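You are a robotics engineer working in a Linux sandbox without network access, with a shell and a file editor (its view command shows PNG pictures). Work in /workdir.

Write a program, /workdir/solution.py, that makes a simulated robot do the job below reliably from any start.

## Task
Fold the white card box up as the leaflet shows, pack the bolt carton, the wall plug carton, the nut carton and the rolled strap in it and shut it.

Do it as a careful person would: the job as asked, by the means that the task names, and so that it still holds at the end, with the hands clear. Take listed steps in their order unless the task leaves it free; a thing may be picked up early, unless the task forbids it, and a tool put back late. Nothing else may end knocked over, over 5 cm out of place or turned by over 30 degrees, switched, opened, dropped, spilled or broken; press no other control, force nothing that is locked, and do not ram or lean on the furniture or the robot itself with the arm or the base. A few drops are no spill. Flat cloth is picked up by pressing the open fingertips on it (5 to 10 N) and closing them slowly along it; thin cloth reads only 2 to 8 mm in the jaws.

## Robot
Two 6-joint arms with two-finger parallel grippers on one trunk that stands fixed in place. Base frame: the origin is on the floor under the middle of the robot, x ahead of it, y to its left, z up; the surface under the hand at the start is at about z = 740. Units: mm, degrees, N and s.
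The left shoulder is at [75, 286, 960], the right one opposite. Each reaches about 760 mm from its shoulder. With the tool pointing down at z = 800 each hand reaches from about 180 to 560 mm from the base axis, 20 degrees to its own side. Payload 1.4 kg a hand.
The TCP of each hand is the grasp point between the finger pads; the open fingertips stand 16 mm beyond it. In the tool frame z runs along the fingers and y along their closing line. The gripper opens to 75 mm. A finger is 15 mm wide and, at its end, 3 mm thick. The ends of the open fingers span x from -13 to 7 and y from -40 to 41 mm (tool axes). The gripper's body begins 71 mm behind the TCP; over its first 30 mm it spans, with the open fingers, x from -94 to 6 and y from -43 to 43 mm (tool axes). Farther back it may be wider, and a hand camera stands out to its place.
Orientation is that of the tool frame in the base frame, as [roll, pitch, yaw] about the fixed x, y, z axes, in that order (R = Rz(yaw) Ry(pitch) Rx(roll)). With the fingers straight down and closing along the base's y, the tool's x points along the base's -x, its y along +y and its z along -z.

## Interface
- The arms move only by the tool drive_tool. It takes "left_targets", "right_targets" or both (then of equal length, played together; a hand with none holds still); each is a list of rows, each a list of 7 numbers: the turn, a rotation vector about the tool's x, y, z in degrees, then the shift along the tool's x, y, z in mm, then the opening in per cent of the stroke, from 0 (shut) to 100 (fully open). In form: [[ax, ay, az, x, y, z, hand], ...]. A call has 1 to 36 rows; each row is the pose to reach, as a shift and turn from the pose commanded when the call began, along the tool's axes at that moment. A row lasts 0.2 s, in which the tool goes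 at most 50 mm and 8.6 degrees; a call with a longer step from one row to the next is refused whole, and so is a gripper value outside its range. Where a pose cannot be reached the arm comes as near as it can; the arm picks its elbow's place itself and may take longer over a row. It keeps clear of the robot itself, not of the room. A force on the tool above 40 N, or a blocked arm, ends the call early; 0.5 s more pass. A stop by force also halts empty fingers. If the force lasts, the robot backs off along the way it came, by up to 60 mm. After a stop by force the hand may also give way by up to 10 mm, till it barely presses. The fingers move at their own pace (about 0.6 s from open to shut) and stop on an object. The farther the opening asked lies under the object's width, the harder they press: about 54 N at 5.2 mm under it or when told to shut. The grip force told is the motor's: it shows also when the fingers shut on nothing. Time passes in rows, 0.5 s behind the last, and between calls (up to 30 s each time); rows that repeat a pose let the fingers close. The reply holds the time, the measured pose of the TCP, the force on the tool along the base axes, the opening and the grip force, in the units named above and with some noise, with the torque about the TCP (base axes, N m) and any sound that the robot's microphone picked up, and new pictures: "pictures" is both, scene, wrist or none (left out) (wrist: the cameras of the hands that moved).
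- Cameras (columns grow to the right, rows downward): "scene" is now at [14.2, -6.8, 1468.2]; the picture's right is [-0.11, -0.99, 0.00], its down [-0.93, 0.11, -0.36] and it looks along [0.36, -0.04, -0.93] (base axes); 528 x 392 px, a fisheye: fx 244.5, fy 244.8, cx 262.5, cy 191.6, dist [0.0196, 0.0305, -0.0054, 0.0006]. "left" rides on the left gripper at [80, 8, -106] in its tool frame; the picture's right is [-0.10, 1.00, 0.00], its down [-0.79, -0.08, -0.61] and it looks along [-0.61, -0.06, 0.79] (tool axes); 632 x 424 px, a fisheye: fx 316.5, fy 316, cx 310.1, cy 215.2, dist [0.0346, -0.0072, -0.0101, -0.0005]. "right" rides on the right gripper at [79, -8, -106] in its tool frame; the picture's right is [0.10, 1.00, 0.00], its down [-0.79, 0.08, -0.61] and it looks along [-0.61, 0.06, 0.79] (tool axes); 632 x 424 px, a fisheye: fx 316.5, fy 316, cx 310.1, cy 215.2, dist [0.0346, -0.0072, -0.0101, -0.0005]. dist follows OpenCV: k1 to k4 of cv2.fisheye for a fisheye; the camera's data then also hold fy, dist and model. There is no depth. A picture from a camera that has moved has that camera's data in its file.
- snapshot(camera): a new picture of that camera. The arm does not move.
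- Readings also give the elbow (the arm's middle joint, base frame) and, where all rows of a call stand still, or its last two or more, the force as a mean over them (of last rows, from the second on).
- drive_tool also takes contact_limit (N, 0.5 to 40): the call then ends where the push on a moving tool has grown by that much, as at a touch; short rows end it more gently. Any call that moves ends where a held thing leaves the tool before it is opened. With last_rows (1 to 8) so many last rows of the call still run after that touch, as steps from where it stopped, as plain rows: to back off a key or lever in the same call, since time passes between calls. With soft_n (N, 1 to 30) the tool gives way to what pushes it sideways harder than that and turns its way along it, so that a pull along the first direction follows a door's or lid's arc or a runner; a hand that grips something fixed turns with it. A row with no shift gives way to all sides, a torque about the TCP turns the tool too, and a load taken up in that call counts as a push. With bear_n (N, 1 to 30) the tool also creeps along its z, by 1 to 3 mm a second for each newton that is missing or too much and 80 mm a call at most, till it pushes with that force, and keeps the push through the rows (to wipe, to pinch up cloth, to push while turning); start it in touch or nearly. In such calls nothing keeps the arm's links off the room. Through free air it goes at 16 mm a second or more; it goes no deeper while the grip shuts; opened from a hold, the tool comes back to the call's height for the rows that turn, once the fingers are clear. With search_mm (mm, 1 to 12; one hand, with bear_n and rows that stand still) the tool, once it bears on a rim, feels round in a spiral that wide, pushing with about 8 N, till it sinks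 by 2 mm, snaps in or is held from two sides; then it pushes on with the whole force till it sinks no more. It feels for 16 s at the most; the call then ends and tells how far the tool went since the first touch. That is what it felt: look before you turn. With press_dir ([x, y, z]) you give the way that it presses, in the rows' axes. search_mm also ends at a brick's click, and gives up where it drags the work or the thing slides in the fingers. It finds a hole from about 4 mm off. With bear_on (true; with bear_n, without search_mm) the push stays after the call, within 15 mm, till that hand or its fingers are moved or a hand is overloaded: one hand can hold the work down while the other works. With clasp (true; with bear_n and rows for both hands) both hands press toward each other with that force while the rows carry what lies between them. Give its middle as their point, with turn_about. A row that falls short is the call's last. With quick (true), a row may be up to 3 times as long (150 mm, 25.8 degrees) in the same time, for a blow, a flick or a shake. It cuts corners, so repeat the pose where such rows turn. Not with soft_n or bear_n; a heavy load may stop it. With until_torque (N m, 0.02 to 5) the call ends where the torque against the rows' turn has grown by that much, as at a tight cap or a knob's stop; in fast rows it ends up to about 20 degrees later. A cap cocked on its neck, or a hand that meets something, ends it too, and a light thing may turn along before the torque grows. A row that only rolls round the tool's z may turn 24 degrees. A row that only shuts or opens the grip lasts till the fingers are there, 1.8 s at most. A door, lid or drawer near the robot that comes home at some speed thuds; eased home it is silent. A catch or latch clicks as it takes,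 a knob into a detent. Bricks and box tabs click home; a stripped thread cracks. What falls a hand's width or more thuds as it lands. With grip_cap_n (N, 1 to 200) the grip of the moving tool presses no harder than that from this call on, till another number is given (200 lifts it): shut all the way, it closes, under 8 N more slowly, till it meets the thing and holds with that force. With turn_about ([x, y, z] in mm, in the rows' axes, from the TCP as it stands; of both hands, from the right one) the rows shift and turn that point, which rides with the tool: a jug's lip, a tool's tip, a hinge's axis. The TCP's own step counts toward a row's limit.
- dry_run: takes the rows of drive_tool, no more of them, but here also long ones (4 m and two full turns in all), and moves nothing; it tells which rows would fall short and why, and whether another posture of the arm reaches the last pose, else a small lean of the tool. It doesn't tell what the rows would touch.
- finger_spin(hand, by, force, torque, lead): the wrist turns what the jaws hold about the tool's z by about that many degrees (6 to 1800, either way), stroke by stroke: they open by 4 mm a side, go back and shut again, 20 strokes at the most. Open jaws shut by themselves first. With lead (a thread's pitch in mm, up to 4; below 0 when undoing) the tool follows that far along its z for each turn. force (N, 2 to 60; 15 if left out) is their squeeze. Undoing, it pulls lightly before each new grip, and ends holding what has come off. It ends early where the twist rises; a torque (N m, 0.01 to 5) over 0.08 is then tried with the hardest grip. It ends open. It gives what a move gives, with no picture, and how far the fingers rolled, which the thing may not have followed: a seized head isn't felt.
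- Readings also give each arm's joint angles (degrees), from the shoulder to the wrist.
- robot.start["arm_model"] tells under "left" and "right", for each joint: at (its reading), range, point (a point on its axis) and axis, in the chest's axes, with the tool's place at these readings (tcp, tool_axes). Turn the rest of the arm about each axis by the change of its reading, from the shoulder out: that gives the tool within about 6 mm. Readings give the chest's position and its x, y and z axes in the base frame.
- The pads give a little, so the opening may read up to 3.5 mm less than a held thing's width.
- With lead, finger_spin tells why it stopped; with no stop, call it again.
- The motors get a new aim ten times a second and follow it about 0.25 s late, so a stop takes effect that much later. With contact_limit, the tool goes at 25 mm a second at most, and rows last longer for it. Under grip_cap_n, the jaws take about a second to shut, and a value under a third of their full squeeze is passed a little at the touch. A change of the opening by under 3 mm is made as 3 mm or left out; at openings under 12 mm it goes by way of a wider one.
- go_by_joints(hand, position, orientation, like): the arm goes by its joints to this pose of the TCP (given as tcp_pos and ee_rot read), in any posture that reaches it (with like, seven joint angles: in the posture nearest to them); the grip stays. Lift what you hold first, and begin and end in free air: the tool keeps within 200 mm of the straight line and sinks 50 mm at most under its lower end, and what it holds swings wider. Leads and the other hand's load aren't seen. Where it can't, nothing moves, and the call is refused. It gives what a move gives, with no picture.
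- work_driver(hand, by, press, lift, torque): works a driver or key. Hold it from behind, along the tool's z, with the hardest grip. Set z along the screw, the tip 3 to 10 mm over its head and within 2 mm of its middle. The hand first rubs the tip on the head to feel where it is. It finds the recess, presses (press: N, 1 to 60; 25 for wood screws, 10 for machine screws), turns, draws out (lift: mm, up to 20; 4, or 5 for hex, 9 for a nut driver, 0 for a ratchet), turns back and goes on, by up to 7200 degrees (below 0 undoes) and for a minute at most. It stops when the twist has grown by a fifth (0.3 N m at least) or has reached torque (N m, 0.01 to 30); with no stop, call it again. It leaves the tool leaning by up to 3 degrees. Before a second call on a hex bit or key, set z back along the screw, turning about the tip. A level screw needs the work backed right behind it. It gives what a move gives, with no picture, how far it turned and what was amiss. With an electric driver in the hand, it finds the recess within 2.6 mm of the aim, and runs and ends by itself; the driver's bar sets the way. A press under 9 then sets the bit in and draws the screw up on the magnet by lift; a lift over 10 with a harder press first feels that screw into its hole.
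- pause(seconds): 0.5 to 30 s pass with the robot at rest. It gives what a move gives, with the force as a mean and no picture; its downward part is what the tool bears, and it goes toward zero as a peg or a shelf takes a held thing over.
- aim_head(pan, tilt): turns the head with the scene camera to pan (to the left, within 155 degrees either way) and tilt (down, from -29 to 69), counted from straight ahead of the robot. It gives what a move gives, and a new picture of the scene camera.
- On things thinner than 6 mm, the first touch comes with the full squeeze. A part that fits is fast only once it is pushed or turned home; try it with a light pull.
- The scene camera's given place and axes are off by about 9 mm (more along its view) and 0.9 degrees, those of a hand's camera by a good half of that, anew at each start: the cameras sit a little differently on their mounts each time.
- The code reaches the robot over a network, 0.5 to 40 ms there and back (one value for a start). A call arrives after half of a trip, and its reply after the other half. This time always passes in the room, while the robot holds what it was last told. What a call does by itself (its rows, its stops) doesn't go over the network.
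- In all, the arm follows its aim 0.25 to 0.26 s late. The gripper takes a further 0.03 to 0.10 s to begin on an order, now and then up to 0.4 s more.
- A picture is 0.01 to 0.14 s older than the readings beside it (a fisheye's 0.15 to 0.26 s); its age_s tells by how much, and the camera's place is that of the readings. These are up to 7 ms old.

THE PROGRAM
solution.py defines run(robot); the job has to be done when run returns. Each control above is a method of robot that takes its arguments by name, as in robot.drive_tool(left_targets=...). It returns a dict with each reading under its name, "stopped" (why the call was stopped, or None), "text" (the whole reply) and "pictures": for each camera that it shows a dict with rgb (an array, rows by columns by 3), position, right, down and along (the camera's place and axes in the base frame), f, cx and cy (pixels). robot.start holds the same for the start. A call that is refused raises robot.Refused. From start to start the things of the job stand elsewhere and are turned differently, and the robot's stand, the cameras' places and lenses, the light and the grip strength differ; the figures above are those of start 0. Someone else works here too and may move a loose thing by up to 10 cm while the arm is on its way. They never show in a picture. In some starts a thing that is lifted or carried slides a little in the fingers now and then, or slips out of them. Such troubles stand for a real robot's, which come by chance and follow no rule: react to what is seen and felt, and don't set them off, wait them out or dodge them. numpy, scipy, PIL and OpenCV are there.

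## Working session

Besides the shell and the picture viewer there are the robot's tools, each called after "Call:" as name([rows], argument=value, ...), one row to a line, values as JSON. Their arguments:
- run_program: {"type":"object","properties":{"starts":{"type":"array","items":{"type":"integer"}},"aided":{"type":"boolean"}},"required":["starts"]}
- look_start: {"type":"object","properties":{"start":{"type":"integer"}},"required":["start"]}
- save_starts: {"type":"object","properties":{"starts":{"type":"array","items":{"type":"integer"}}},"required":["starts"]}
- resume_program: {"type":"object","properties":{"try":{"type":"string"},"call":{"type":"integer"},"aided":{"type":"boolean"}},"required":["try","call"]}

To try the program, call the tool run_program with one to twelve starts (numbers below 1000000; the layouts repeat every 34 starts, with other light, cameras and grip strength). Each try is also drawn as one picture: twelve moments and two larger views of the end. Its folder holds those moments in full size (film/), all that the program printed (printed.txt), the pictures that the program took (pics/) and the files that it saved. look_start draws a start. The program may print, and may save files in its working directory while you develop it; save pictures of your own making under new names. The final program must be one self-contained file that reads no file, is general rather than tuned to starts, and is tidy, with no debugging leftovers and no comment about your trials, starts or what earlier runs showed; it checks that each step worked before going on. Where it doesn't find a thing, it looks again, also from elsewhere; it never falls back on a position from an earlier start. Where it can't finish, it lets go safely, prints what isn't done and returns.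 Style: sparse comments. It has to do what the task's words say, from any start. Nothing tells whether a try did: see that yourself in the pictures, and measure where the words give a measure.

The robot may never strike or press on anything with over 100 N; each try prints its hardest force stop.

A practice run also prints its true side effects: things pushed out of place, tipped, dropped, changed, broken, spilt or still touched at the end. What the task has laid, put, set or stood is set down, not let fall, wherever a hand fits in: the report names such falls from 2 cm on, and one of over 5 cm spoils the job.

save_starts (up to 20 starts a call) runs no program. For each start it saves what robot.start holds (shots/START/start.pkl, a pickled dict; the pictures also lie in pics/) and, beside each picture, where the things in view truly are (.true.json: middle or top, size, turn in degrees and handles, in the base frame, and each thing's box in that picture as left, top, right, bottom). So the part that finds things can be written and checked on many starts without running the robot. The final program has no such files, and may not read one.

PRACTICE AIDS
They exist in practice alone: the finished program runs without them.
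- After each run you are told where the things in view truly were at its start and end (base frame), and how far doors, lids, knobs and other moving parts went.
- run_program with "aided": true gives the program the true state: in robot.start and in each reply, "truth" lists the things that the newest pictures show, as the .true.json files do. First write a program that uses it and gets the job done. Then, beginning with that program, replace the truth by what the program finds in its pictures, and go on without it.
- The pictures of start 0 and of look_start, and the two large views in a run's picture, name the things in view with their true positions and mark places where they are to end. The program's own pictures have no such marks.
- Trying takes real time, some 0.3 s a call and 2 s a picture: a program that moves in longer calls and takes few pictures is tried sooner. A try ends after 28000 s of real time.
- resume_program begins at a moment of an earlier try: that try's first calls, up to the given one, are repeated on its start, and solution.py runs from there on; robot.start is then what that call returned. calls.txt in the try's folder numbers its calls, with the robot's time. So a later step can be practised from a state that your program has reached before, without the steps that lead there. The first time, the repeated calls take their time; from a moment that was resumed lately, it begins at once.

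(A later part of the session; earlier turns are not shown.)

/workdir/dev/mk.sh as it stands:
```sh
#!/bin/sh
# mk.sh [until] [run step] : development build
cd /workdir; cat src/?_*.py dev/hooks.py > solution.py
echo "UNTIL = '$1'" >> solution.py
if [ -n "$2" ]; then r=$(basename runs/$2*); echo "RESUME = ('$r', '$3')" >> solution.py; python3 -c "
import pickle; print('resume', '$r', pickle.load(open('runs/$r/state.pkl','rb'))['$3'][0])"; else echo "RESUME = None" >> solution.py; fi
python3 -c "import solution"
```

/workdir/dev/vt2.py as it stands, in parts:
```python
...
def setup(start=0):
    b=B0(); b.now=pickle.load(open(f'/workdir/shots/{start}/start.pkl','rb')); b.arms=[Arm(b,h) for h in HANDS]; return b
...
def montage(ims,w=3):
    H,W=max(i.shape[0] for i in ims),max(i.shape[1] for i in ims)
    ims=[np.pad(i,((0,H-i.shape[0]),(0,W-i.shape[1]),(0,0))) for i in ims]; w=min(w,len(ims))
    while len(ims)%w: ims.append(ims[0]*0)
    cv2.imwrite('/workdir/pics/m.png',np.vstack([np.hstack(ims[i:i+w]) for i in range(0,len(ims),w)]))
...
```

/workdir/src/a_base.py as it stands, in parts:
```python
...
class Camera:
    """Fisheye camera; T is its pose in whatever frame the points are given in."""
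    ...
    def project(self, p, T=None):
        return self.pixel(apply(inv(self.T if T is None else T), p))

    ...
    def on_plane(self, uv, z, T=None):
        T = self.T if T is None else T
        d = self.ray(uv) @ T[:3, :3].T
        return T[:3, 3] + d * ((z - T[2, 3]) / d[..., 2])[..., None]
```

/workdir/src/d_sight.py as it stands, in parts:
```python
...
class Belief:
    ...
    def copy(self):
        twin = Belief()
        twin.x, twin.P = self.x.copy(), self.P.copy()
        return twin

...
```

```bash
cd /workdir && sh dev/mk.sh && (python3 dev/fake.py 16 10 1 8 > /tmp/f1.txt 2>&1 & python3 dev/fake.py 27 21 3 20 > /tmp/f2.txt 2>&1; wait; cat /tmp/f1.txt /tmp/f2.txt | cut -c1-200)
```

```text
layout 16 360.0: FAILED in fold_sides Failed('the left arm cannot reach [544. 255. 828.]')
[2]   LOW elbow/gap/limit/plate/block travel<calibrate<prepare left [ 50.   -7.3  16.3  66.  155.1] [31.8 48.6 50.  71.7 88.9 52.2]
[3]   LOW elbow/gap/limit/plate/block travel<calibrate<prepare left [ 50.  -10.1  16.3  66.  198.4] [37.5 53.5 59.3 57.1 91.2 -3.3]
[4]   LOW elbow/gap/limit/plate/block travel<calibrate<prepare left [ 59.3 -10.1  30.9  66.  205.3] [ 24.8  25.  117.9   1.1  84.2  67.2]
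[7]   LOW elbow/gap/limit/plate/block travel<approach<hold left [ 63.8   8.7   9.5  66.  153.9] [ 36.1  59.2  63.8  33.  102.9  25.9]
[8]   LOW elbow/gap/limit/plate/block hold<drag<drag_blank left [ 64.9  11.   55.1  66.  151.6] [ 36.1  62.9  66.4  32.8 102.   25.9]
[37] FAILED Failed('the left arm cannot reach [544. 255. 828.]') 
layout 10 210.0: all steps done
[12]   LOW elbow/gap/limit/plate/block travel<calibrate<prepare left [ 60.8 157.   14.9  66.  -12.2] [ 12.3  54.3  60.8  73.1  87.8 -78.5]
[13]   LOW elbow/gap/limit/plate/block travel<calibrate<prepare left [ 60.8 157.   14.9  66.  -12.2] [-12.1  37.8  97.7  51.9  55.1 -13.8]
[33]   LOW elbow/gap/limit/plate/block travel<approach<catch left [ 53.3  46.1  17.2  66.  -35. ] [ 10.2  64.1  53.3  70.8  88.1 -80.2]
[34]   LOW elbow/gap/limit/plate/block catch<lift_side<fold_sides left [ 54.5  75.6  19.3  66.  -35. ] [ 10.2  65.9  55.2  66.8  88.1 -80.2]
[35]   LOW elbow/gap/limit/plate/block lift_side<fold_sides left [ 58.5  56.6  11.6  66.  -22.1] [ 11.3  54.8  66.7  71.4  86.8 -76.8]
[36]   LOW elbow/gap/limit/plate/block lift_side<fold_sides left [ 44.5  67.4   6.8  66.  -35. ] [ 10.1  61.6  44.5  81.2  88.5 -80.3]
[37]   LOW elbow/gap/limit/plate/block travel<bend_side<fold_sides left [ 44.5  70.6   6.8  66.  -35. ] [ 10.7  60.8  55.2  70.9  88.4 -79.3]
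[38]   LOW elbow/gap/limit/plate/block bend_side<fold_sides left [ 55.9  51.6  18.4  66.  -32. ] [ 12.3  47.9  85.2  56.6  86.6 -76.9]
[42]   LOW elbow/gap/limit/plate/block travel<fold_sides left [ 66.9  84.6  14.2  66.  -12. ] [  0.2  44.6  66.9  66.7  90.7 -59.1]
[45]   LOW elbow/gap/limit/plate/block hold<fold_ears right [106.6 242.   57.7  66.  -12. ] [ 32.8  53.9 107.9 -10.7  66.9  53.8]
[46]   LOW elbow/gap/limit/plate/block travel<approach<fold_ear left [ 66.9 254.9  21.2  66.  -12. ] [ -2.6  49.5  71.1  63.8  90.9 -92.9]
[47]   LOW elbow/gap/limit/plate/block fold_ear<fold_ears left [ 75.  275.2  25.1  66.   -7.3] [ -2.6  51.5  75.   57.9  90.9 -92.9]
[48]   LOW elbow/gap/limit/plate/block grip<fold_ear<fold_ears left [ 75.  275.2  25.1  66.   -7.3] [ -2.6  51.5  75.   57.9  90.9 -92.9]
[49]   LOW elbow/gap/limit/plate/block fold_ear<fold_ears left [ 75.6 183.5  25.1  66.   -7. ] [-2.  50.5 75.6 57.1 90.5 60.3]
[51]   LOW elbow/gap/limit/plate/block fold_ear<fold_ears left [ 74.5 183.5  28.9  66.   -7.5] [-2.5 50.8 75.3 58.7 90.8 -4.8]
[52]   LOW elbow/gap/limit/plate/block grip<fold_ear<fold_ears left [ 75.3 281.   29.3  66.   -5.3] [-2.5 50.8 75.3 58.7 90.8 -4.8]
[53]   LOW elbow/gap/limit/plate/block fold_ear<fold_ears left [ 68.9 283.6  20.5  66.   -9.7] [-2.4 47.7 68.9 67.5 90.7 -4.7]
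[54]   LOW elbow/gap/limit/plate/block travel<approach<fold_ear left [ 61.9  50.8  11.7  66.  -15.8] [ 16.   54.   61.9  68.7  88.1 106.3]
[55]   LOW elbow/gap/limit/plate/block fold_ear<fold_ears left [66.9 35.5 11.6 66.  -4.3] [ 16.1  55.7  66.9  61.5  88.  106.4]
[56]   LOW elbow/gap/limit/plate/block grip<fold_ear<fold_ears left [66.9 35.5 11.6 66.  -4.3] [ 16.1  55.7  66.9  61.5  88.  106.4]
[57]   LOW elbow/gap/limit/plate/block fold_ear<fold_ears left [68.1 32.3 11.6 66.  -4.2] [ 15.6  54.4  68.1  60.5  89.1 -46.8]
[59]   LOW elbow/gap/limit/plate/block fold_ear<fold_ears left [ 66.7 120.4  25.4  66.   -5.1] [16.  55.2 67.2 62.4 88.2 18.3]
[60]   LOW elbow/gap/limit/plate/block grip<fold_ear<fold_ears left [ 67.2 129.5  25.6  66.   -2.6] [16.  55.2 67.2 62.4 88.2 18.3]
[61]   LOW elbow/gap/limit/plate/block fold_ear<fold_ears left [ 60.4 133.5  16.8  66.   -7.5] [15.5 52.3 60.4 71.2 88.2 17.6]
[62]   LOW elbow/gap/limit/plate/block travel<approach<fold_ear left [ 60.4 137.8  16.8  66.   -7.5] [-24.1   2.8 140.6  31.5  87.5  66.7]
[106]   LOW elbow/gap/limit/plate/block roll_front<roll<fold_front right [ 63.3  58.1  46.4  -1.9 152.9] [ 68.6  52.2  66.1  41.6 128.4  62.7]
[107]   LOW elbow/gap/limit/plate/block travel<rolled<fold_front right [ 66.   58.1  46.   -1.9 152.9] [48.  39.4 75.1 42.  80.3 39.6]
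[137]   LOW elbow/gap/limit/plate/block travel<approach<fold_wing left [ 69.2 150.6   0.   66.  185.6] [ 85.  -32.6 134.3  68.  120.9 -35.6]
[146]   LOW elbow/gap/limit/plate/block travel<approach<fold_wing left [ 83.4 186.9   0.4  66.  200.2] [-45.2  11.2  98.1  72.6  57.9  12.1]
[207]   LOW elbow/gap/limit/plate/block steer<shut right [101.6 276.7  52.3  55.6  -1.8] [ 53.1  40.8 101.6   9.  111.5  32.7]
[208]   LOW elbow/gap/limit/plate/block grip<let_go<shut right [101.6 276.7  66.5  56.3  -1.8] [ 53.1  40.8 101.6   9.  111.5  32.7]
[209]   LOW elbow/gap/limit/plate/block lift<let_go<shut right [ 97.6 262.5  66.2  59.1  -0.7] [ 53.1  32.4  97.6  19.3 111.8  32.7]
layout 1 310.0: all steps done
[45]   LOW elbow/gap/limit/plate/block hold<fold_ears right [103.7 240.4  57.9  66.  -12. ] [ 34.8  55.3 105.1  -9.7  68.   55.6]
[84]   LOW elbow/gap/limit/plate/block lift_front<start<fold_front right [21.8 85.4 17.1 66.  38.5] [48.7 72.7 21.8 70.9 78.  51. ]
[106]   LOW elbow/gap/limit/plate/block roll_front<roll<fold_front right [ 53.4  52.7  41.4  -1.8 144. ] [ 69.3  57.1  56.6  46.6 128.7  63.6]
[107]   LOW elbow/gap/limit/plate/block travel<rolled<fold_front right [ 56.6  52.7  41.4  -1.8 138. ] [49.4 42.8 69.4 42.9 80.8 40.9]
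[137]   LOW elbow/gap/limit/plate/block travel<approach<fold_wing left [ 69.2 150.6   0.   66.  278.9] [ 85.  -32.6 134.3  68.  121.  -35.6]
[146]   LOW elbow/gap/limit/plate/block travel<approach<fold_wing left [ 83.3 187.    0.4  66.  297. ] [-45.2  11.2  98.1  72.7  57.9  12.1]
[190]   LOW elbow/gap/limit/plate/block pull<carry<pack right [ 71.5 476.   51.6  66.    2.2] [24.  38.9 99.2 23.7 90.9  3.7]
[203]   LOW elbow/gap/limit/plate/block pull<carry<pack right [ 53.9 502.7  51.9  66.    1.7] [17.7 63.8 57.2 29.9 89.4 -0.5]
[204]   LOW elbow/gap/limit/plate/block pull<carry<pack right [ 57.5 470.4  54.   66.   -1.8] [ 24.6  33.3 112.8   6.9  92.9   6.1]
layout 8 310.0: FAILED in pack Failed('the right arm cannot reach [701. -56. 825.]')
[106]   LOW elbow/gap/limit/plate/block roll_front<roll<fold_front right [ 63.3  58.2  46.3  -1.9 236.4] [ 68.6  52.2  66.1  41.7 128.4  62.8]
[107]   LOW elbow/gap/limit/plate/block travel<rolled<fold_front right [ 66.   58.1  46.   -1.9 214.6] [48.  39.4 75.1 42.  80.3 39.6]
[137]   LOW elbow/gap/limit/plate/block travel<approach<fold_wing left [ 69.2 150.5   0.   66.  278.9] [ 85.1 -32.6 134.3  68.  121.  -35.6]
[146]   LOW elbow/gap/limit/plate/block travel<approach<fold_wing left [ 83.4 187.    0.4  66.  297. ] [-45.2  11.2  98.1  72.6  57.9  12.1]
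[182]   LOW elbow/gap/limit/plate/block pull<carry<pack right [ 65.3 501.7  53.6  66.   -1.2] [16.9 42.8 93.9 21.  89.1 -2.7]
[195]   LOW elbow/gap/limit/plate/block pull<carry<pack right [ 44.1 506.8  42.1  66.   -1.6] [14.3 69.8 47.7 29.2 89.4 -0.5]
[196]   LOW elbow/gap/limit/plate/block pull<carry<pack right [ 47.9 505.4  45.9  66.   -2.5] [ 18.3  37.6 108.    3.1  92.    3.5]
[208] FAILED Failed('the right arm cannot reach [701. -56. 825.]') 
layout 27 360.0: FAILED in fold_sides Failed('the left arm cannot reach [544. 255. 828.]')
[37] FAILED Failed('the left arm cannot reach [544. 255. 828.]') 
layout 21 210.0: all steps done
[12]   LOW elbow/gap/limit/plate/block travel<calibrate<prepare left [ 60.8 156.7  14.9  66.  -12.3] [ 12.3  54.3  60.8  73.1  87.8 -78.5]
[13]   LOW elbow/gap/limit/plate/block travel<calibrate<prepare left [ 60.8 156.7  14.9  66.  -12.3] [-12.1  37.8  97.7  51.9  55.1 -13.8]
[33]   LOW elbow/gap/limit/plate/block travel<approach<catch left [ 53.3  46.1  17.1  66.  -35. ] [ 10.2  64.2  53.3  70.9  88.1 -80.2]
[34]   LOW elbow/gap/limit/plate/block catch<lift_side<fold_sides left [ 54.5  75.6  19.3  66.  -35. ] [ 10.2  65.9  55.2  66.8  88.1 -80.2]
[35]   LOW elbow/gap/limit/plate/block lift_side<fold_sides left [ 58.5  56.6  11.6  66.  -22.2] [ 11.3  54.8  66.6  71.4  86.8 -76.8]
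[36]   LOW elbow/gap/limit/plate/block lift_side<fold_sides left [ 44.5  67.4   6.8  66.  -35. ] [ 10.1  61.7  44.5  81.2  88.5 -80.3]
[37]   LOW elbow/gap/limit/plate/block travel<bend_side<fold_sides left [ 44.5  70.7   6.8  66.  -35. ] [ 10.7  60.9  55.1  70.9  88.4 -79.3]
[38]   LOW elbow/gap/limit/plate/block bend_side<fold_sides left [ 55.8  51.6  18.4  66.  -32.1] [ 12.3  47.9  85.2  56.6  86.6 -76.9]
[42]   LOW elbow/gap/limit/plate/block travel<fold_sides left [ 66.9  84.6  14.2  66.  -12.1] [  0.2  44.7  66.9  66.8  90.7 -59.1]
[45]   LOW elbow/gap/limit/plate/block hold<fold_ears right [106.6 242.   57.6  66.  -12. ] [ 32.8  53.9 107.8 -10.7  66.9  53.8]
[46]   LOW elbow/gap/limit/plate/block travel<approach<fold_ear left [ 66.9 254.9  21.2  66.  -12.2] [ -2.6  49.5  71.1  63.9  90.9 -92.9]
[47]   LOW elbow/gap/limit/plate/block fold_ear<fold_ears left [ 74.9 275.2  25.1  66.   -7.4] [ -2.6  51.5  74.9  57.9  90.9 -92.9]
[48]   LOW elbow/gap/limit/plate/block grip<fold_ear<fold_ears left [ 74.9 275.2  25.1  66.   -7.4] [ -2.6  51.5  74.9  57.9  90.9 -92.9]
[49]   LOW elbow/gap/limit/plate/block fold_ear<fold_ears left [ 75.6 183.5  25.1  66.   -7. ] [-2.  50.5 75.6 57.  90.5 60.3]
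[51]   LOW elbow/gap/limit/plate/block fold_ear<fold_ears left [ 74.5 183.5  28.9  66.   -7.6] [-2.5 50.9 75.3 58.7 90.8 -4.8]
[52]   LOW elbow/gap/limit/plate/block grip<fold_ear<fold_ears left [ 75.3 280.8  29.3  66.   -5.3] [-2.5 50.9 75.3 58.7 90.8 -4.8]
[53]   LOW elbow/gap/limit/plate/block fold_ear<fold_ears left [ 68.9 283.6  20.5  66.   -9.8] [-2.3 47.7 68.9 67.5 90.8 -4.7]
[54]   LOW elbow/gap/limit/plate/block travel<approach<fold_ear left [ 62.   50.8  11.7  66.  -15.8] [ 16.   54.   62.   68.7  88.1 106.3]
[55]   LOW elbow/gap/limit/plate/block fold_ear<fold_ears left [67.  35.5 11.6 66.  -4.2] [ 16.1  55.7  67.   61.5  88.1 106.4]
[56]   LOW elbow/gap/limit/plate/block grip<fold_ear<fold_ears left [67.  35.5 11.6 66.  -4.2] [ 16.1  55.7  67.   61.5  88.1 106.4]
[57]   LOW elbow/gap/limit/plate/block fold_ear<fold_ears left [68.  32.3 11.6 66.  -4.4] [ 15.6  54.5  68.   60.5  89.1 -46.8]
[59]   LOW elbow/gap/limit/plate/block fold_ear<fold_ears left [ 66.6 120.5  25.4  66.   -5.2] [16.  55.1 67.3 62.3 88.2 18.3]
[60]   LOW elbow/gap/limit/plate/block grip<fold_ear<fold_ears left [ 67.3 129.6  25.7  66.   -2.5] [16.  55.1 67.3 62.3 88.2 18.3]
[61]   LOW elbow/gap/limit/plate/block fold_ear<fold_ears left [ 60.4 133.5  16.8  66.   -7.5] [15.5 52.3 60.4 71.2 88.2 17.6]
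[62]   LOW elbow/gap/limit/plate/block travel<approach<fold_ear left [ 60.4 137.8  16.8  66.   -7.5] [-24.1   2.8 140.6  31.5  87.5  66.7]
[106]   LOW elbow/gap/limit/plate/block roll_front<roll<fold_front right [ 63.3  58.1  46.3  -1.9 152.9] [ 68.6  52.2  66.   41.7 128.4  62.7]
[107]   LOW elbow/gap/limit/plate/block travel<rolled<fold_front right [ 66.   58.   46.   -1.9 152.9] [48.  39.4 75.1 42.  80.3 39.6]
[137]   LOW elbow/gap/limit/plate/block travel<approach<fold_wing left [ 69.2 150.5   0.   66.  185.5] [ 85.  -32.6 134.3  68.  121.  -35.6]
[146]   LOW elbow/gap/limit/plate/block travel<approach<fold_wing left [ 83.4 186.9   0.4  66.  200.1] [-45.2  11.2  98.1  72.6  57.9  12.1]
[190]   LOW elbow/gap/limit/plate/block pull<carry<pack right [ 68.4 505.9  52.6  66.    0.4] [ 16.8  35.3 106.3  18.2  90.7   1.2]
[202]   LOW elbow/gap/limit/plate/block travel<hover<pull right [ 16.8 244.    8.9  66.   -6. ] [21.4 63.4 46.4 32.5 89.4 -0.5]
[204]   LOW elbow/gap/limit/plate/block pull<carry<pack right [ 47.3 484.8  45.3  66.   -4.6] [21.4 67.8 50.8 29.3 89.4 -0.5]
[205]   LOW elbow/gap/limit/plate/block pull<carry<pack right [ 51.1 484.4  49.1  66.   -2.5] [ 22.5  31.8 117.3   0.8  90.9   1.1]
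[220]   LOW elbow/gap/limit/plate/block steer<shut right [101.6 276.7  52.4  55.6  -1.8] [ 53.1  40.8 101.6   9.  111.5  32.7]
[221]   LOW elbow/gap/limit/plate/block grip<let_go<shut right [101.6 276.7  66.5  56.3  -1.8] [ 53.1  40.8 101.6   9.  111.5  32.7]
[222]   LOW elbow/gap/limit/plate/block lift<let_go<shut right [ 97.6 262.5  66.2  59.1  -0.7] [ 53.1  32.5  97.6  19.3 111.8  32.7]
layout 3 260.0: FAILED in fold_front Failed('the right arm cannot reach [375. 136. 831.]')
[45]   LOW elbow/gap/limit/plate/block hold<fold_ears right [102.9 240.1  57.4  66.  -12. ] [ 35.3  55.7 104.3  -9.4  68.3  56.1]
[84]   LOW elbow/gap/limit/plate/block lift_front<start<fold_front right [16.4 86.1 14.4 66.  87. ] [49.  75.4 16.4 73.2 78.1 51.5]
[85] FAILED Failed('the right arm cannot reach [375. 136. 831.]') 
[87]   LOW elbow/gap/limit/plate/block back_off<withdraw right [ 16.4 218.6  12.5  66.  161.5] [48.3 69.3 19.3 75.4 77.4 50.5]
[88]   LOW elbow/gap/limit/plate/block travel<park<withdraw right [ 19.3 223.   12.6  66.  162.4] [ 44.8  14.3 100.3  59.5  90.6  -0.5]
layout 20 None: FAILED in pack Failed('the right arm cannot reach [ 704. -110.  825.]')
[12]   LOW elbow/gap/limit/plate/block travel<calibrate<prepare left [ 60.9 156.8  14.9  66.  -12.1] [ 12.3  54.3  60.9  73.1  87.8 -78.5]
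[13]   LOW elbow/gap/limit/plate/block travel<calibrate<prepare left [ 60.9 156.8  14.9  66.  -12.1] [-12.1  37.8  97.7  51.9  55.1 -13.8]
[33]   LOW elbow/gap/limit/plate/block travel<approach<catch left [ 53.4  46.1  17.2  66.  -35. ] [ 10.2  64.1  53.4  70.8  88.1 -80.2]
[34]   LOW elbow/gap/limit/plate/block catch<lift_side<fold_sides left [ 54.6  75.6  19.4  66.  -35. ] [ 10.2  65.8  55.3  66.7  88.1 -80.2]
[35]   LOW elbow/gap/limit/plate/block lift_side<fold_sides left [ 58.6  56.6  11.6  66.  -22. ] [ 11.3  54.7  66.7  71.3  86.8 -76.8]
[36]   LOW elbow/gap/limit/plate/block lift_side<fold_sides left [ 44.6  67.5   6.8  66.  -35. ] [ 10.1  61.6  44.6  81.2  88.5 -80.3]
[37]   LOW elbow/gap/limit/plate/block travel<bend_side<fold_sides left [ 44.6  70.7   6.9  66.  -35. ] [ 10.7  60.8  55.2  70.9  88.4 -79.3]
[38]   LOW elbow/gap/limit/plate/block bend_side<fold_sides left [ 55.9  51.5  18.4  66.  -31.9] [ 12.3  47.9  85.3  56.6  86.6 -76.9]
[42]   LOW elbow/gap/limit/plate/block travel<fold_sides left [ 66.9  84.6  14.2  66.  -12. ] [  0.2  44.6  66.9  66.7  90.7 -59.1]
[46]   LOW elbow/gap/limit/plate/block travel<approach<fold_ear left [ 66.9 254.9  21.3  66.  -12. ] [ -2.6  49.4  71.2  63.8  90.9 -92.9]
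[47]   LOW elbow/gap/limit/plate/block fold_ear<fold_ears left [ 75.  275.2  25.1  66.   -7.2] [ -2.6  51.5  75.   57.9  90.9 -92.9]
[48]   LOW elbow/gap/limit/plate/block grip<fold_ear<fold_ears left [ 75.  275.2  25.1  66.   -7.2] [ -2.6  51.5  75.   57.9  90.9 -92.9]
[49]   LOW elbow/gap/limit/plate/block fold_ear<fold_ears left [ 75.6 183.4  25.1  66.   -7. ] [-2.  50.6 75.6 57.1 90.5 60.3]
[51]   LOW elbow/gap/limit/plate/block fold_ear<fold_ears left [ 74.4 183.5  28.9  66.   -7.6] [-2.5 50.8 75.3 58.7 90.8 -4.8]
[52]   LOW elbow/gap/limit/plate/block grip<fold_ear<fold_ears left [ 75.3 281.1  29.3  66.   -5.4] [-2.5 50.8 75.3 58.7 90.8 -4.8]
[53]   LOW elbow/gap/limit/plate/block fold_ear<fold_ears left [ 68.9 283.6  20.5  66.   -9.7] [-2.3 47.7 68.9 67.5 90.8 -4.7]
[54]   LOW elbow/gap/limit/plate/block travel<approach<fold_ear left [ 62.   50.9  11.8  66.  -15.8] [ 16.   54.   62.   68.7  88.1 106.2]
[55]   LOW elbow/gap/limit/plate/block fold_ear<fold_ears left [67.  35.6 11.7 66.  -4.3] [ 16.1  55.7  67.   61.5  88.  106.3]
[56]   LOW elbow/gap/limit/plate/block grip<fold_ear<fold_ears left [67.  35.6 11.7 66.  -4.3] [ 16.1  55.7  67.   61.5  88.  106.3]
[57]   LOW elbow/gap/limit/plate/block fold_ear<fold_ears left [68.2 32.3 11.6 66.  -3.9] [ 15.6  54.4  68.2  60.4  89.1 -46.8]
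[59]   LOW elbow/gap/limit/plate/block fold_ear<fold_ears left [ 66.7 120.4  25.4  66.   -5.1] [16.  55.3 67.1 62.5 88.2 18.3]
[60]   LOW elbow/gap/limit/plate/block grip<fold_ear<fold_ears left [ 67.1 129.4  25.5  66.   -2.9] [16.  55.3 67.1 62.5 88.2 18.3]
[61]   LOW elbow/gap/limit/plate/block fold_ear<fold_ears left [ 60.4 133.4  16.8  66.   -7.5] [15.5 52.3 60.4 71.2 88.2 17.6]
[62]   LOW elbow/gap/limit/plate/block travel<approach<fold_ear left [ 60.4 137.8  16.8  66.   -7.5] [-24.1   2.8 140.6  31.5  87.5  66.7]
[106]   LOW elbow/gap/limit/plate/block roll_front<roll<fold_front right [ 63.4  58.3  46.4  -1.9 152.9] [ 68.6  52.1  66.1  41.6 128.5  62.7]
[107]   LOW elbow/gap/limit/plate/block travel<rolled<fold_front right [ 66.1  58.2  46.   -1.9 152.9] [48.  39.4 75.2 42.  80.3 39.6]
[137]   LOW elbow/gap/limit/plate/block travel<approach<fold_wing left [ 69.2 150.7   0.   66.  185.6] [ 85.1 -32.6 134.3  68.  121.  -35.6]
[146]   LOW elbow/gap/limit/plate/block travel<approach<fold_wing left [ 83.3 187.    0.4  66.  200.2] [-45.2  11.2  98.1  72.6  57.9  12.1]
[180]   LOW elbow/gap/limit/plate/block travel<hover<pull right [ 17.  291.3   4.5  66.   31. ] [18.6 52.6 63.5 36.4 89.4 -0.5]
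[183]   LOW elbow/gap/limit/plate/block pull<carry<pack right [ 67.6 504.1  53.1  66.    0.2] [ 13.7  38.4 101.1  19.5  88.6  -5.1]
[195]   LOW elbow/gap/limit/plate/block travel<hover<pull right [ 16.7 226.3   1.9  66.   14.8] [11.5 59.7 52.3 33.2 89.4 -0.5]
[197]   LOW elbow/gap/limit/plate/block pull<carry<pack right [ 53.2 507.8  51.2  66.    1.3] [11.5 64.3 56.4 29.8 89.4 -0.5]
[198]   LOW elbow/gap/limit/plate/block pull<carry<pack right [ 56.7 506.5  53.5  66.   -1.8] [ 15.2  34.4 111.2   7.   91.8   3.4]
[210] FAILED Failed('the right arm cannot reach [ 704. -110.  825.]') 
```

Call:
run_program(starts=[0], aided=true)

```text
start 0: the program crashed; ended at 10 s after 6 calls; force stops 0; side effects: none; picture: runs/055_start0/film.png
truly, at the start (base frame, mm): white card box middle [452.0, 74.0, 741.0], turned -4.0 degrees; bolt carton middle [624.0, -226.0, 763.0], turned -79.0 degrees; white card box inside top [453.0, 76.0, 743.0], turned -4.0 degrees; wall plug carton middle [557.0, -260.0, 763.0], turned -79.0 degrees; nut carton middle [476.0, -225.0, 763.0], turned -79.0 degrees; rolled strap middle [431.0, -311.0, 763.0], turned -79.0 degrees; white card box left side middle [325.0, 84.0, 741.0], turned to 0.0 degrees (shut 90.0, open 0.0); white card box left front ear middle [318.0, -19.0, 741.0], turned to -0.0 degrees (shut 90.0, open 0.0); white card box left back ear middle [332.0, 186.0, 741.0], turned to 0.0 degrees (shut 90.0, open 0.0); wax tin middle [420.0, -415.0, 761.0], turned -90.0 degrees; white card box inner wall middle [441.0, -88.0, 741.0], turned to -0.0 degrees (shut 90.0, open 0.0); fittings board middle [522.0, -247.0, 746.0], turned -79.0 degrees; white card box wall top middle [443.0, -58.0, 741.0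], turned to -0.0 degrees (shut 90.0, open 0.0); white card box front wall middle [445.0, -29.0, 741.0], turned to -0.0 degrees (shut 90.0, open 0.0); wax pad middle [380.0, -488.0, 750.0], turned -90.0 degrees; white card box back wall middle [460.0, 178.0, 741.0], turned to -0.0 degrees (shut 90.0, open 0.0)
truly, at the end (base frame, mm): white card box middle [452.0, 74.0, 741.0], turned -4.0 degrees; bolt carton middle [624.0, -226.0, 763.0], turned -79.0 degrees; white card box inside top [453.0, 76.0, 743.0], turned -4.0 degrees; wall plug carton middle [557.0, -260.0, 763.0], turned -79.0 degrees; nut carton middle [476.0, -225.0, 763.0], turned -79.0 degrees; rolled strap middle [431.0, -311.0, 763.0], turned -79.0 degrees; white card box left front ear middle [318.0, -19.0, 741.0], turned to -0.0 degrees (shut 90.0, open 0.0); white card box inner wall middle [441.0, -88.0, 741.0], turned to -0.0 degrees (shut 90.0, open 0.0); white card box wall top middle [443.0, -58.0, 741.0], turned to -0.0 degrees (shut 90.0, open 0.0); white card box left side middle [325.0, 84.0, 741.0], turned to 0.0 degrees (shut 90.0, open 0.0); white card box front wall middle [445.0, -29.0, 741.0], turned to -0.0 degrees (shut 90.0, open 0.0); white card box left lid wing middle [350.0, 287.0, 741.0], turned to 0.0 degrees (shut 90.0, open 0.0); white card box lid flap middle [473.0, 369.0, 741.0], turned to 0.0 degrees (shut 90.0, open 0.0); white card box left back ear middle [332.0, 186.0, 741.0], turned to 0.0 degrees (shut 90.0, open 0.0); fittings board middle [522.0, -247.0, 746.0], turned -79.0 degrees; white card box right front ear middle [573.0, -37.0, 741.0], turned to -0.0 degrees (shut 90.0, open 0.0)
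truly, parts that move: white card box left side turns from 90 (shut) to 0 (open) degrees: 0 at the start, 0 to 0 on the way, 0 at the end; white card box left front ear turns from 90 (shut) to 0 (open) degrees: -0 at the start, -0 to -0 on the way, -0 at the end; white card box left back ear turns from 90 (shut) to 0 (open) degrees: 0 at the start, 0 to 0 on the way, 0 at the end; white card box inner wall turns from 90 (shut) to 0 (open) degrees: -0 at the start, -0 to -0 on the way, -0 at the end; white card box wall top turns from 90 (shut) to 0 (open) degrees: -0 at the start, -0 to -0 on the way, -0 at the end; white card box front wall turns from 90 (shut) to 0 (open) degrees: -0 at the start, -0 to -0 on the way, -0 at the end; white card box back wall turns from 90 (shut) to 0 (open) degrees: -0 at the start, -0 to -0 on the way, -0 at the end; white card box left lid wing turns from 90 (shut) to 0 (open) degrees: 0 at the start, 0 to 0 on the way, 0 at the end
FAILED in survey Failed('the board with the fittings is nowhere to be seen')
Traceback (most recent call last):
  File "solution.py", line 1848, in run
    if not UNTIL: withdraw(job)
                  ~~~~~~~~^^^^^
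  File "solution.py", line 1754, in withdraw
    job.park(arm)
    ~~~~~~~~^^^^^
  File "solution.py", line 1025, in park
    self.travel(arm, arm.chain.fk(PARKED[arm.h])[0], 36)
    ~~~~~~~~~~~^^^^^^^^^^^^^^^^^^^^^^^^^^^^^^^^^^^^^^^^^
  File "solution.py", line 998, in travel
    q0, scene = arm.aimed, (unfold(self.frame, self.angles), arm.other.beads(), self.blocks())
                                                                                ~~~~~~~~~~~^^
  File "solution.py", line 983, in blocks
    (rectangle(600, 600)[:, :2] + [self.edge + 300, outline[:, 1].min() - 320], bench + 50),
                                   ~~~~~~~~~~^~~~~
TypeError: unsupported operand type(s) for +: 'NoneType' and 'int'
```

```bash
cd /workdir && cat runs/055_start0/notes.txt; ls runs/055_start0/pics; sed -n 1,60p dev/vt2.py
```

```text
[0] == survey clock 0.0
[6] FAILED Failed('the board with the fittings is nowhere to be seen') 
000_left.json
000_left.png
000_right.json
000_right.png
000_scene.json
000_scene.png
004_scene.json
004_scene.png
006_scene.json
006_scene.png
007_scene.json
007_scene.png
"""offline vision tests on logged pictures"""
import sys,pickle,glob,time,numpy as np
exec(''.join(open(f).read() for f in sorted(glob.glob('/workdir/src/[a-e]_*.py'))))
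np.set_printoptions(suppress=True,linewidth=190,precision=1)
SHORT = {'left side': 'near side', 'right side': 'far side', 'left front ear': 'near front ear', 'right front ear': 'far front ear', 'left back ear': 'near back ear', 'right back ear': 'far back ear', 'front wall': 'wall', 'wall top': 'top', 'inner wall': 'inner', 'back wall': 'back', 'lid': 'lid', 'lid flap': 'flap', 'left lid wing': 'near wing', 'right lid wing': 'far wing'}
DQ = {'left': np.array([-0.06, -0.1, 0.12, 0.46, 0.74, -0.88]), 'right': np.array([0.3, -0.02, -0.09, -0.62, 1.02, -1.68])}
MT = {'left':[1.11,-3.25,1.05,-0.1,-0.15,-0.2],'right':[-0.53,2.75,2.17,-0.38,-0.44,-0.51]}
class B0: pass
def setup(start=0):
    b=B0(); b.now=pickle.load(open(f'/workdir/shots/{start}/start.pkl','rb')); b.arms=[Arm(b,h) for h in HANDS]; return b
def truth(now):
    ang={SHORT[t['name'][15:]]:t['now'] for t in now.get('truth',[]) if 'now' in t and t['name'][15:] in SHORT}
    box=[t for t in now.get('truth',[]) if t['name']=='white card box']
    if not box: return None,ang
    t=box[0]; F=pose(t['centre'],rz(t['yaw'])@rx(t['tilt']))@pose([0,0,-1.5]); G=F@inv(turn(PIVOT,ACROSS,t['tilt']))
    return np.array([*G[:2,3],t['yaw'],t['tilt']]),ang
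def make_view(b,bel,cam,pic):
    v=View(pic,None if cam=='scene' else b.arms[HANDS.index(cam)]); bel.aim_view(v)
    v.mask(np.vstack([a.beads()+[0,0,0,4*(a is not v.arm)] for a in b.arms])); return v
def draw(v,bel,K=1.0,text=''):
    bel.aim_view(v)
    im=v.rgb[...,::-1].copy(); im[v.hidden>0]=im[v.hidden>0]*[1,0.7,1]; off=np.zeros(2)
    if not v.arm:
        off=np.clip(v.project(bel.frame[:3,3])-[105,70],0,[317,250]).astype(int); im=im[off[1]:off[1]+141,off[0]:off[0]+210]; K*=3
    im=cv2.resize(im,None,fx=K,fy=K,interpolation=cv2.INTER_AREA if K<1 else cv2.INTER_CUBIC)
    i,p,uv,t,n,sure=v.edges(bel.frame,bel.angles,EDGE_ON['floor']); s,st=v.contrast(uv,t,n,sure,1.5)
    for a,d,su,g in zip(uv-off,t,sure,np.nan_to_num(st).max(1)):
        col=((0,200,0) if su else (255,160,0)) if g>0.077 else ((0,0,255) if su else (0,160,255))
        cv2.line(im,tuple(np.int32(((a-d*.6+.5)*K-.5)*16)),tuple(np.int32(((a+d*.6+.5)*K-.5)*16)),col,1,cv2.LINE_AA,4)
    im=np.ascontiguousarray(im[::-1,::-1]) if v.arm else im
    cv2.putText(im,text,(3,14),0,0.5,(0,0,255),1); return im
def montage(ims,w=3):
    H,W=max(i.shape[0] for i in ims),max(i.shape[1] for i in ims)
    ims=[np.pad(i,((0,H-i.shape[0]),(0,W-i.shape[1]),(0,0))) for i in ims]; w=min(w,len(ims))
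    while len(ims)%w: ims.append(ims[0]*0)
    cv2.imwrite('/workdir/pics/m.png',np.vstack([np.hstack(ims[i:i+w]) for i in range(0,len(ims),w)]))
def old_logs(runs):
    b=setup(0)
    for run in runs:
        d=glob.glob(f'/workdir/runs/{run}*')[0]; L=pickle.load(open(d+'/log.pkl','rb')); st=pickle.load(open(d+'/state.pkl','rb'))
        ang=dict(st[max(k for k in st if k<L[0]['n'])]['ang'])
        for l in L:
            if not l['now']['pictures']: continue
            box,a=truth(l['now']); ang.update(a); b.now=l['now']
            for x in b.arms: x.zero=DQ[x.h]; x.drag=l['drag'][x.h]; x.push=l['push'][x.h]
            if box is not None: yield run,l['n'],b,box,dict(ang),*list(l['now']['pictures'].items())[0]
def known(box,ang,sb=(0.5,0.5,0.4),sa=0.7):
    bel=Belief(); bel.reset('box',box[:3],sb); bel.reset('bench',740,0.1); bel.reset('tilt',box[3],0.05+(box[3]>2))
    for h in HANDS: bel.reset(h+' zero',DQ[h],0.05); bel.reset(h+' mount',MT[h],[.3,.3,.3,.05,.05,.05])
    for k,x in ang.items(): bel.reset(k,x,sa)
    return bel
```

View /workdir/runs/055_start0/pics/006_scene.png

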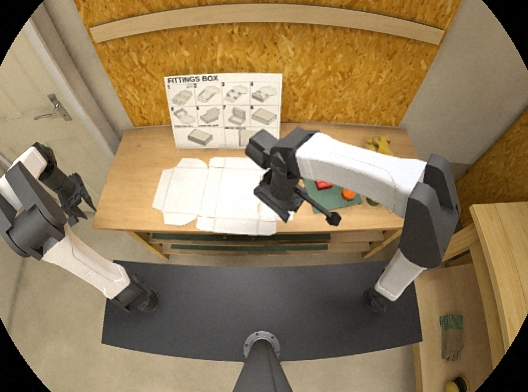

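```bash
cd /workdir && cat dev/t_find.py; python3 - <<'E'
import pickle,numpy as np
L,_=pickle.load(open('runs/055_start0/log.pkl','rb'))
for l in L: print(l['n'],l['name'],l['at'],l['now'].get('head pan, tilt'), l['now'].get('clock'), l['now']['left_joint angles'], l['now']['right_joint angles'])
E
```

```text
exec(open('/workdir/dev/vt2.py').read())
LY=pickle.load(open('dev/layouts.pkl','rb'))
class R:
    def __init__(s,n): s.start=pickle.load(open(f'/workdir/shots/{n}/start.pkl','rb'))
    def snapshot(s,camera): return s.start
for n in range(34):
    j=Job(R(n)); t=LY[n]; b=t['white card box']; t0=time.time()
    vs=j.view('scene'); j.belief['box']=[420,150,0]; j.search(j.belief,vs,260,np.arange(-48,49,6)); c=j.belief['box']-[*b['centre'][:2],b['yaw']]
    vl=j.view('left'); j.belief.reset('box',np.array([*b['centre'][:2],b['yaw']])+np.random.normal(size=3)*[9,9,2],[10,10,2.5]); j.belief.fit_fingers(vl); q=j.belief.fit([vl])
    out=[]
    for k in ITEMS:
        if j.spot(k,vs,[480,-120,752],330): out.append(f"{k[:3]} {np.linalg.norm(j.items[k][:2,3]-t[k]['centre'][:2]):.0f}/{(yaw_of(j.items[k])-t[k]['yaw']+90)%180-90:.0f}/{j.items[k][2,3]:.0f}")
    sc,T=vs.find('board',[BOARD],[480,-120,752],300,6,np.arange(0,180,6),18)
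    print(n,'tilt %.0f'%j.now['head pan, tilt'][1],c,'left %.0f %.2f'%q,'board %.2f'%sc,T[:2,3]-t['fittings board']['centre'][:2],*out,'t %.1f'%(time.time()-t0))
1 drive_tool travel<park<survey [-6.5, 68.8] 4.1 [-45.0, 14.6, 0.0, 99.8, 60.1, 89.8, 0.0] [10.1, 5.5, 0.0, 105.1, 69.0, 89.7, 9.7]
2 drive_tool travel<park<survey [-6.5, 68.8] 7.5 [-45.0, 14.6, 0.0, 99.8, 60.1, 89.8, 0.0] [45.4, 15.0, 0.0, 99.8, 59.8, 90.3, 0.0]
3 aim_head survey [-0.1, 60.1] 8.6 [-45.0, 14.6, 0.0, 99.8, 60.1, 89.8, 0.0] [45.4, 15.0, 0.0, 99.8, 59.8, 90.3, 0.0]
4 pause wait<survey [-0.1, 60.1] 9.6 [-45.0, 14.6, 0.0, 99.8, 60.1, 89.8, 0.0] [45.4, 15.0, 0.0, 99.8, 59.8, 90.3, 0.0]Traceback (most recent call last):
  File "<stdin>", line 3, in <module>
KeyError: 'left_joint angles'
```

```bash
cd /workdir && python3 - <<'E'
import pickle,json,glob
LY=pickle.load(open('dev/layouts.pkl','rb'))
print(sorted({k for t in LY.values() for k in t}) if isinstance(LY,dict) else sorted({k for t in LY for k in t}))
for n in range(34):
    t=LY[n]; b=t['white card box']; f=t['fittings board']
    print(n,t['edge'],[round(x) for x in b['centre'][:2]],round(b['yaw']),'board',[round(x) for x in f['centre'][:2]],round(f['yaw']),[(k[:4],round(t[k]['centre'][0]),round(t[k]['centre'][1])) for k in ('bolt carton','wall plug carton','nut carton','rolled strap')])
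E
python3 - <<'E'
import cv2,numpy as np
ims=[cv2.imread(f'/workdir/shots/{n}/pics/000_scene.png') for n in (10,21,20,16,3,8)]
cv2.imwrite('/workdir/pics/m.png',np.vstack([np.hstack(ims[:3]),np.hstack(ims[3:])]))
E
```

```text
['bolt carton', 'edge', 'fittings board', 'nut carton', 'rolled strap', 'wall plug carton', 'wax pad', 'wax tin', 'wax tin lid', 'white card box', 'white card box back wall', 'white card box front wall', 'white card box inner wall', 'white card box inside', 'white card box left back ear', 'white card box left front ear', 'white card box left lid wing', 'white card box left side', 'white card box lid', 'white card box right front ear', 'white card box right side', 'white card box wall top']
0 310.0 [452, 74] -4 board [522, -247] -79 [('bolt', 624, -226), ('wall', 557, -260), ('nut ', 476, -225), ('roll', 431, -311)]
1 310.0 [439, 238] 1 board [524, -89] -106 [('bolt', 625, -117), ('wall', 550, -117), ('nut ', 494, -49), ('roll', 415, -104)]
2 None [378, 232] 1 board [453, -96] -96 [('bolt', 556, -107), ('wall', 481, -118), ('nut ', 415, -61), ('roll', 346, -128)]
3 260.0 [450, 240] 4 board [552, -86] 107 [('bolt', 452, -116), ('wall', 516, -76), ('nut ', 599, -103), ('roll', 636, -14)]
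4 260.0 [415, 117] 2 board [451, -235] -107 [('bolt', 552, -265), ('wall', 476, -264), ('nut ', 422, -195), ('roll', 342, -250)]
5 310.0 [474, 98] 15 board [510, -210] -92 [('bolt', 614, -214), ('wall', 540, -232), ('nut ', 470, -179), ('roll', 406, -252)]
6 310.0 [445, 88] -9 board [525, -218] -100 [('bolt', 628, -236), ('wall', 553, -243), ('nut ', 490, -182), ('roll', 417, -246)]
7 None [402, 169] -14 board [431, -146] -93 [('bolt', 536, -152), ('wall', 462, -168), ('nut ', 393, -114), ('roll', 328, -185)]
8 310.0 [430, 139] 2 board [622, -126] 106 [('bolt', 522, -155), ('wall', 586, -115), ('nut ', 669, -143), ('roll', 707, -54)]
9 260.0 [438, 267] 6 board [465, -72] 102 [('bolt', 363, -94), ('wall', 430, -59), ('nut ', 511, -93), ('roll', 555, -7)]
10 210.0 [343, 126] 8 board [397, -167] -82 [('bolt', 501, -151), ('wall', 431, -182), ('nut ', 353, -143), ('roll', 303, -226)]
11 310.0 [474, 171] 0 board [497, -173] -74 [('bolt', 597, -144), ('wall', 533, -184), ('nut ', 450, -156), ('roll', 412, -245)]
12 260.0 [428, 228] 10 board [576, -101] -80 [('bolt', 678, -83), ('wall', 609, -115), ('nut ', 530, -79), ('roll', 483, -163)]
13 260.0 [405, 223] 1 board [585, -148] -83 [('bolt', 688, -135), ('wall', 618, -164), ('nut ', 540, -123), ('roll', 489, -205)]
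14 260.0 [433, 188] -3 board [490, -138] 90 [('bolt', 385, -138), ('wall', 457, -118), ('nut ', 530, -168), ('roll', 590, -92)]
15 260.0 [404, 123] -14 board [562, -195] 172 [('bolt', 548, -298), ('wall', 538, -222), ('nut ', 597, -158), ('roll', 531, -87)]
16 360.0 [516, -6] 20 board [594, -288] -77 [('bolt', 696, -264), ('wall', 630, -300), ('nut ', 548, -268), ('roll', 506, -354)]
17 260.0 [378, 173] 0 board [454, -201] -97 [('bolt', 559, -213), ('wall', 484, -224), ('nut ', 418, -166), ('roll', 349, -234)]
18 310.0 [462, 156] 19 board [526, -181] -86 [('bolt', 630, -174), ('wall', 559, -199), ('nut ', 484, -155), ('roll', 428, -234)]
19 310.0 [483, 52] -6 board [548, -250] -99 [('bolt', 651, -266), ('wall', 575, -275), ('nut ', 512, -215), ('roll', 440, -280)]
20 None [447, 211] -4 board [606, -145] 87 [('bolt', 502, -140), ('wall', 576, -124), ('nut ', 645, -179), ('roll', 710, -108)]
21 210.0 [335, 207] -1 board [537, -125] 95 [('bolt', 433, -134), ('wall', 504, -108), ('nut ', 580, -152), ('roll', 635, -72)]
22 260.0 [442, 207] -7 board [533, -129] 71 [('bolt', 435, -95), ('wall', 511, -101), ('nut ', 562, -172), ('roll', 644, -121)]
23 None [379, 165] -2 board [571, -177] 101 [('bolt', 469, -197), ('wall', 536, -163), ('nut ', 617, -198), ('roll', 662, -112)]
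24 210.0 [392, 106] 4 board [435, -214] -98 [('bolt', 538, -228), ('wall', 463, -238), ('nut ', 398, -179), ('roll', 327, -245)]
25 310.0 [475, 208] 3 board [515, -128] 97 [('bolt', 412, -141), ('wall', 482, -113), ('nut ', 560, -153), ('roll', 611, -71)]
26 310.0 [474, 213] 7 board [516, -79] -76 [('bolt', 617, -54), ('wall', 551, -90), ('nut ', 470, -59), ('roll', 428, -147)]
27 360.0 [509, 89] 15 board [604, -240] -81 [('bolt', 707, -224), ('wall', 638, -255), ('nut ', 559, -216), ('roll', 510, -300)]
28 None [488, 113] 12 board [550, -243] -101 [('bolt', 652, -263), ('wall', 577, -269), ('nut ', 516, -206), ('roll', 441, -268)]
29 310.0 [470, 57] 13 board [509, -281] -89 [('bolt', 614, -279), ('wall', 542, -300), ('nut ', 469, -252), ('roll', 409, -328)]
30 210.0 [336, 129] 0 board [384, -187] -98 [('bolt', 488, -203), ('wall', 413, -212), ('nut ', 349, -152), ('roll', 277, -218)]
31 310.0 [496, 131] -3 board [473, -172] 76 [('bolt', 371, -146), ('wall', 447, -144), ('nut ', 505, -210), ('roll', 582, -152)]
32 210.0 [397, 108] 3 board [505, -248] 90 [('bolt', 400, -248), ('wall', 473, -228), ('nut ', 545, -278), ('roll', 606, -203)]
33 310.0 [450, 274] -16 board [512, -96] -99 [('bolt', 615, -112), ('wall', 539, -121), ('nut ', 476, -60), ('roll', 404, -124)]
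```

View /workdir/pics/m.png

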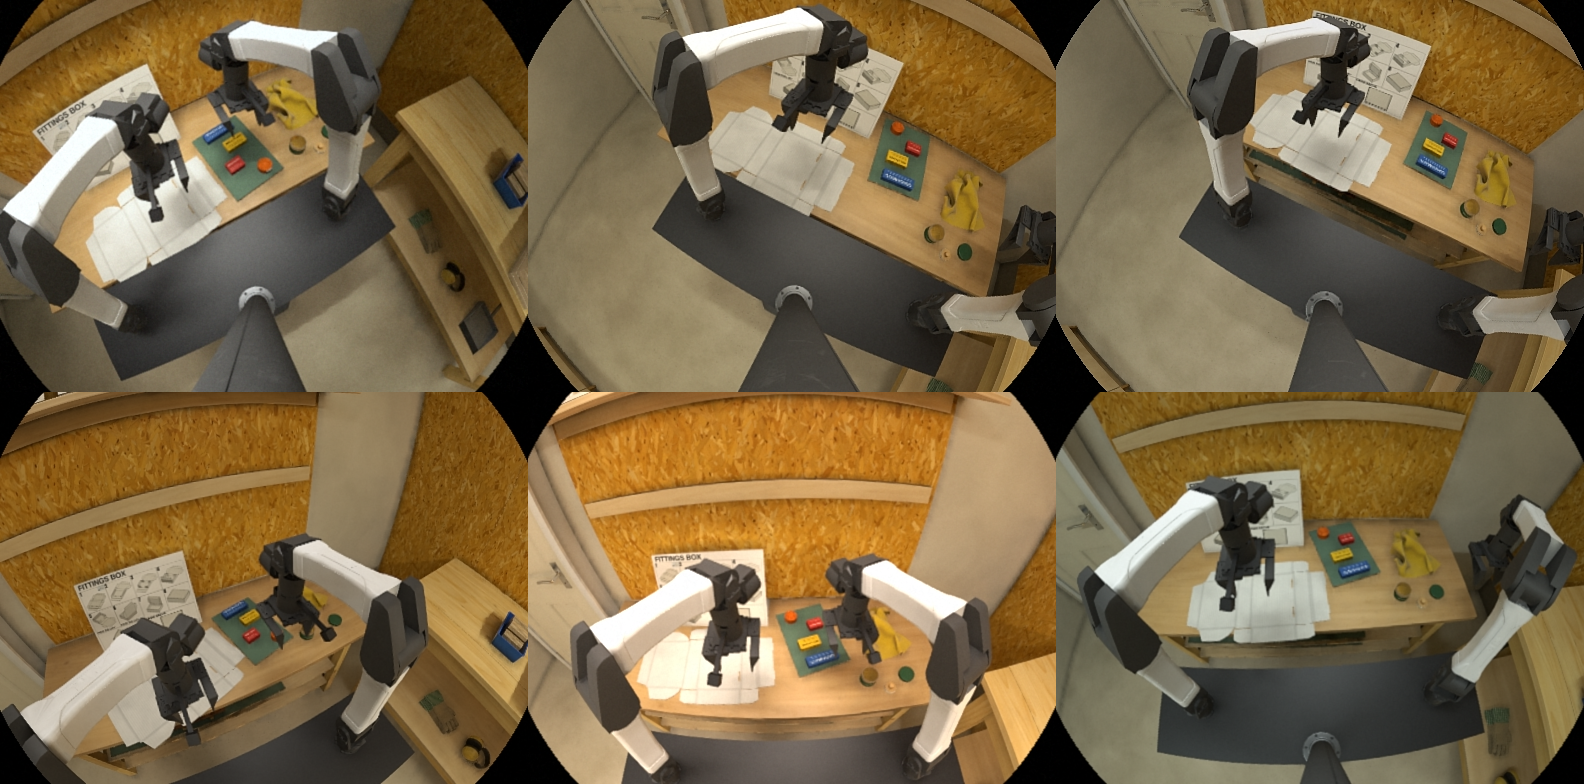

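```bash
cd /workdir && cat > /tmp/t.py <<'E'
exec(open('/workdir/dev/vt2.py').read())
import json
c=Camera(json.load(open('runs/055_start0/pics/006_scene.json')))
print(c.on_plane([[176,147],[281,150],[95,231],[410,229],[123,128],[405,126],[160,226],[270,233]],740))
for z in (900,950,1000,1020,1040,1060): print(z,c.on_plane([[164,73.5],[282,73]],z).ravel())
E
python3 /tmp/t.py; python3 - <<'E'
import cv2,numpy as np
a=cv2.imread('/workdir/runs/055_start0/pics/006_scene.png')[50:260,80:440]
ims=[cv2.resize(a,None,fx=2,fy=2,interpolation=cv2.INTER_CUBIC)[:420],cv2.imread('/workdir/shots/10/pics/000_left.png')[::-1,::-1][:420]]
cv2.imwrite('/workdir/pics/m.png',np.hstack(ims))
E
```

```text
[[ 664.1  355.2  740. ]
 [ 639.2  -73.4  740. ]
 [ 284.7  619.9  740. ]
 [ 296.1 -531.2  740. ]
 [ 803.   665.1  740. ]
 [ 817.2 -691.8  740. ]
 [ 317.   349.5  740. ]
 [ 299.1  -24.5  740. ]]
900 [978.9 446.  900.  936.7 -83.8 900. ]
950 [896.6 407.5 950.  858.1 -76.6 950. ]
1000 [ 814.3  368.9 1000.   779.4  -69.3 1000. ]
1020 [ 781.4  353.5 1020.   748.   -66.4 1020. ]
1040 [ 748.5  338.  1040.   716.5  -63.6 1040. ]
1060 [ 715.6  322.6 1060.   685.   -60.7 1060. ]
```

```bash
cd /workdir && cat > /tmp/t.py <<'E'
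exec(open('/workdir/dev/vt2.py').read())
LY=pickle.load(open('dev/layouts.pkl','rb'))
ims=[]
for n in (10,21,24,30,32,2,7,20,23,28,16,27):
    b=setup(n); c=Camera(b.now['pictures']['scene'])
    x,y=np.meshgrid(np.arange(850,150,-2.5),np.arange(750,-750,-2.5),indexing='ij')
    uv=c.project(np.stack([x,y,740+0*x],-1)).astype(np.float32)
    im=cv2.remap(c.rgb[...,::-1].copy(),uv[...,0],uv[...,1],cv2.INTER_LINEAR)
    for X in range(200,850,100):
        r=int((850-X)/2.5); cv2.line(im,(0,r),(600,r),(255,0,0),1); cv2.putText(im,str(X),(560,r-2),0,0.4,(0,0,255),1)
    for Y in range(-600,800,200):
        r=int((750-Y)/2.5); cv2.putText(im,str(Y),(r,275),0,0.4,(0,255,0),1); cv2.line(im,(r,260),(r,280),(0,255,0),1)
    cv2.putText(im,f"{n} e={LY[n]['edge']}",(3,14),0,0.5,(0,0,255),2); ims.append(im)
montage(ims,3)
E
python3 /tmp/t.py
```

```text
(no output)
```

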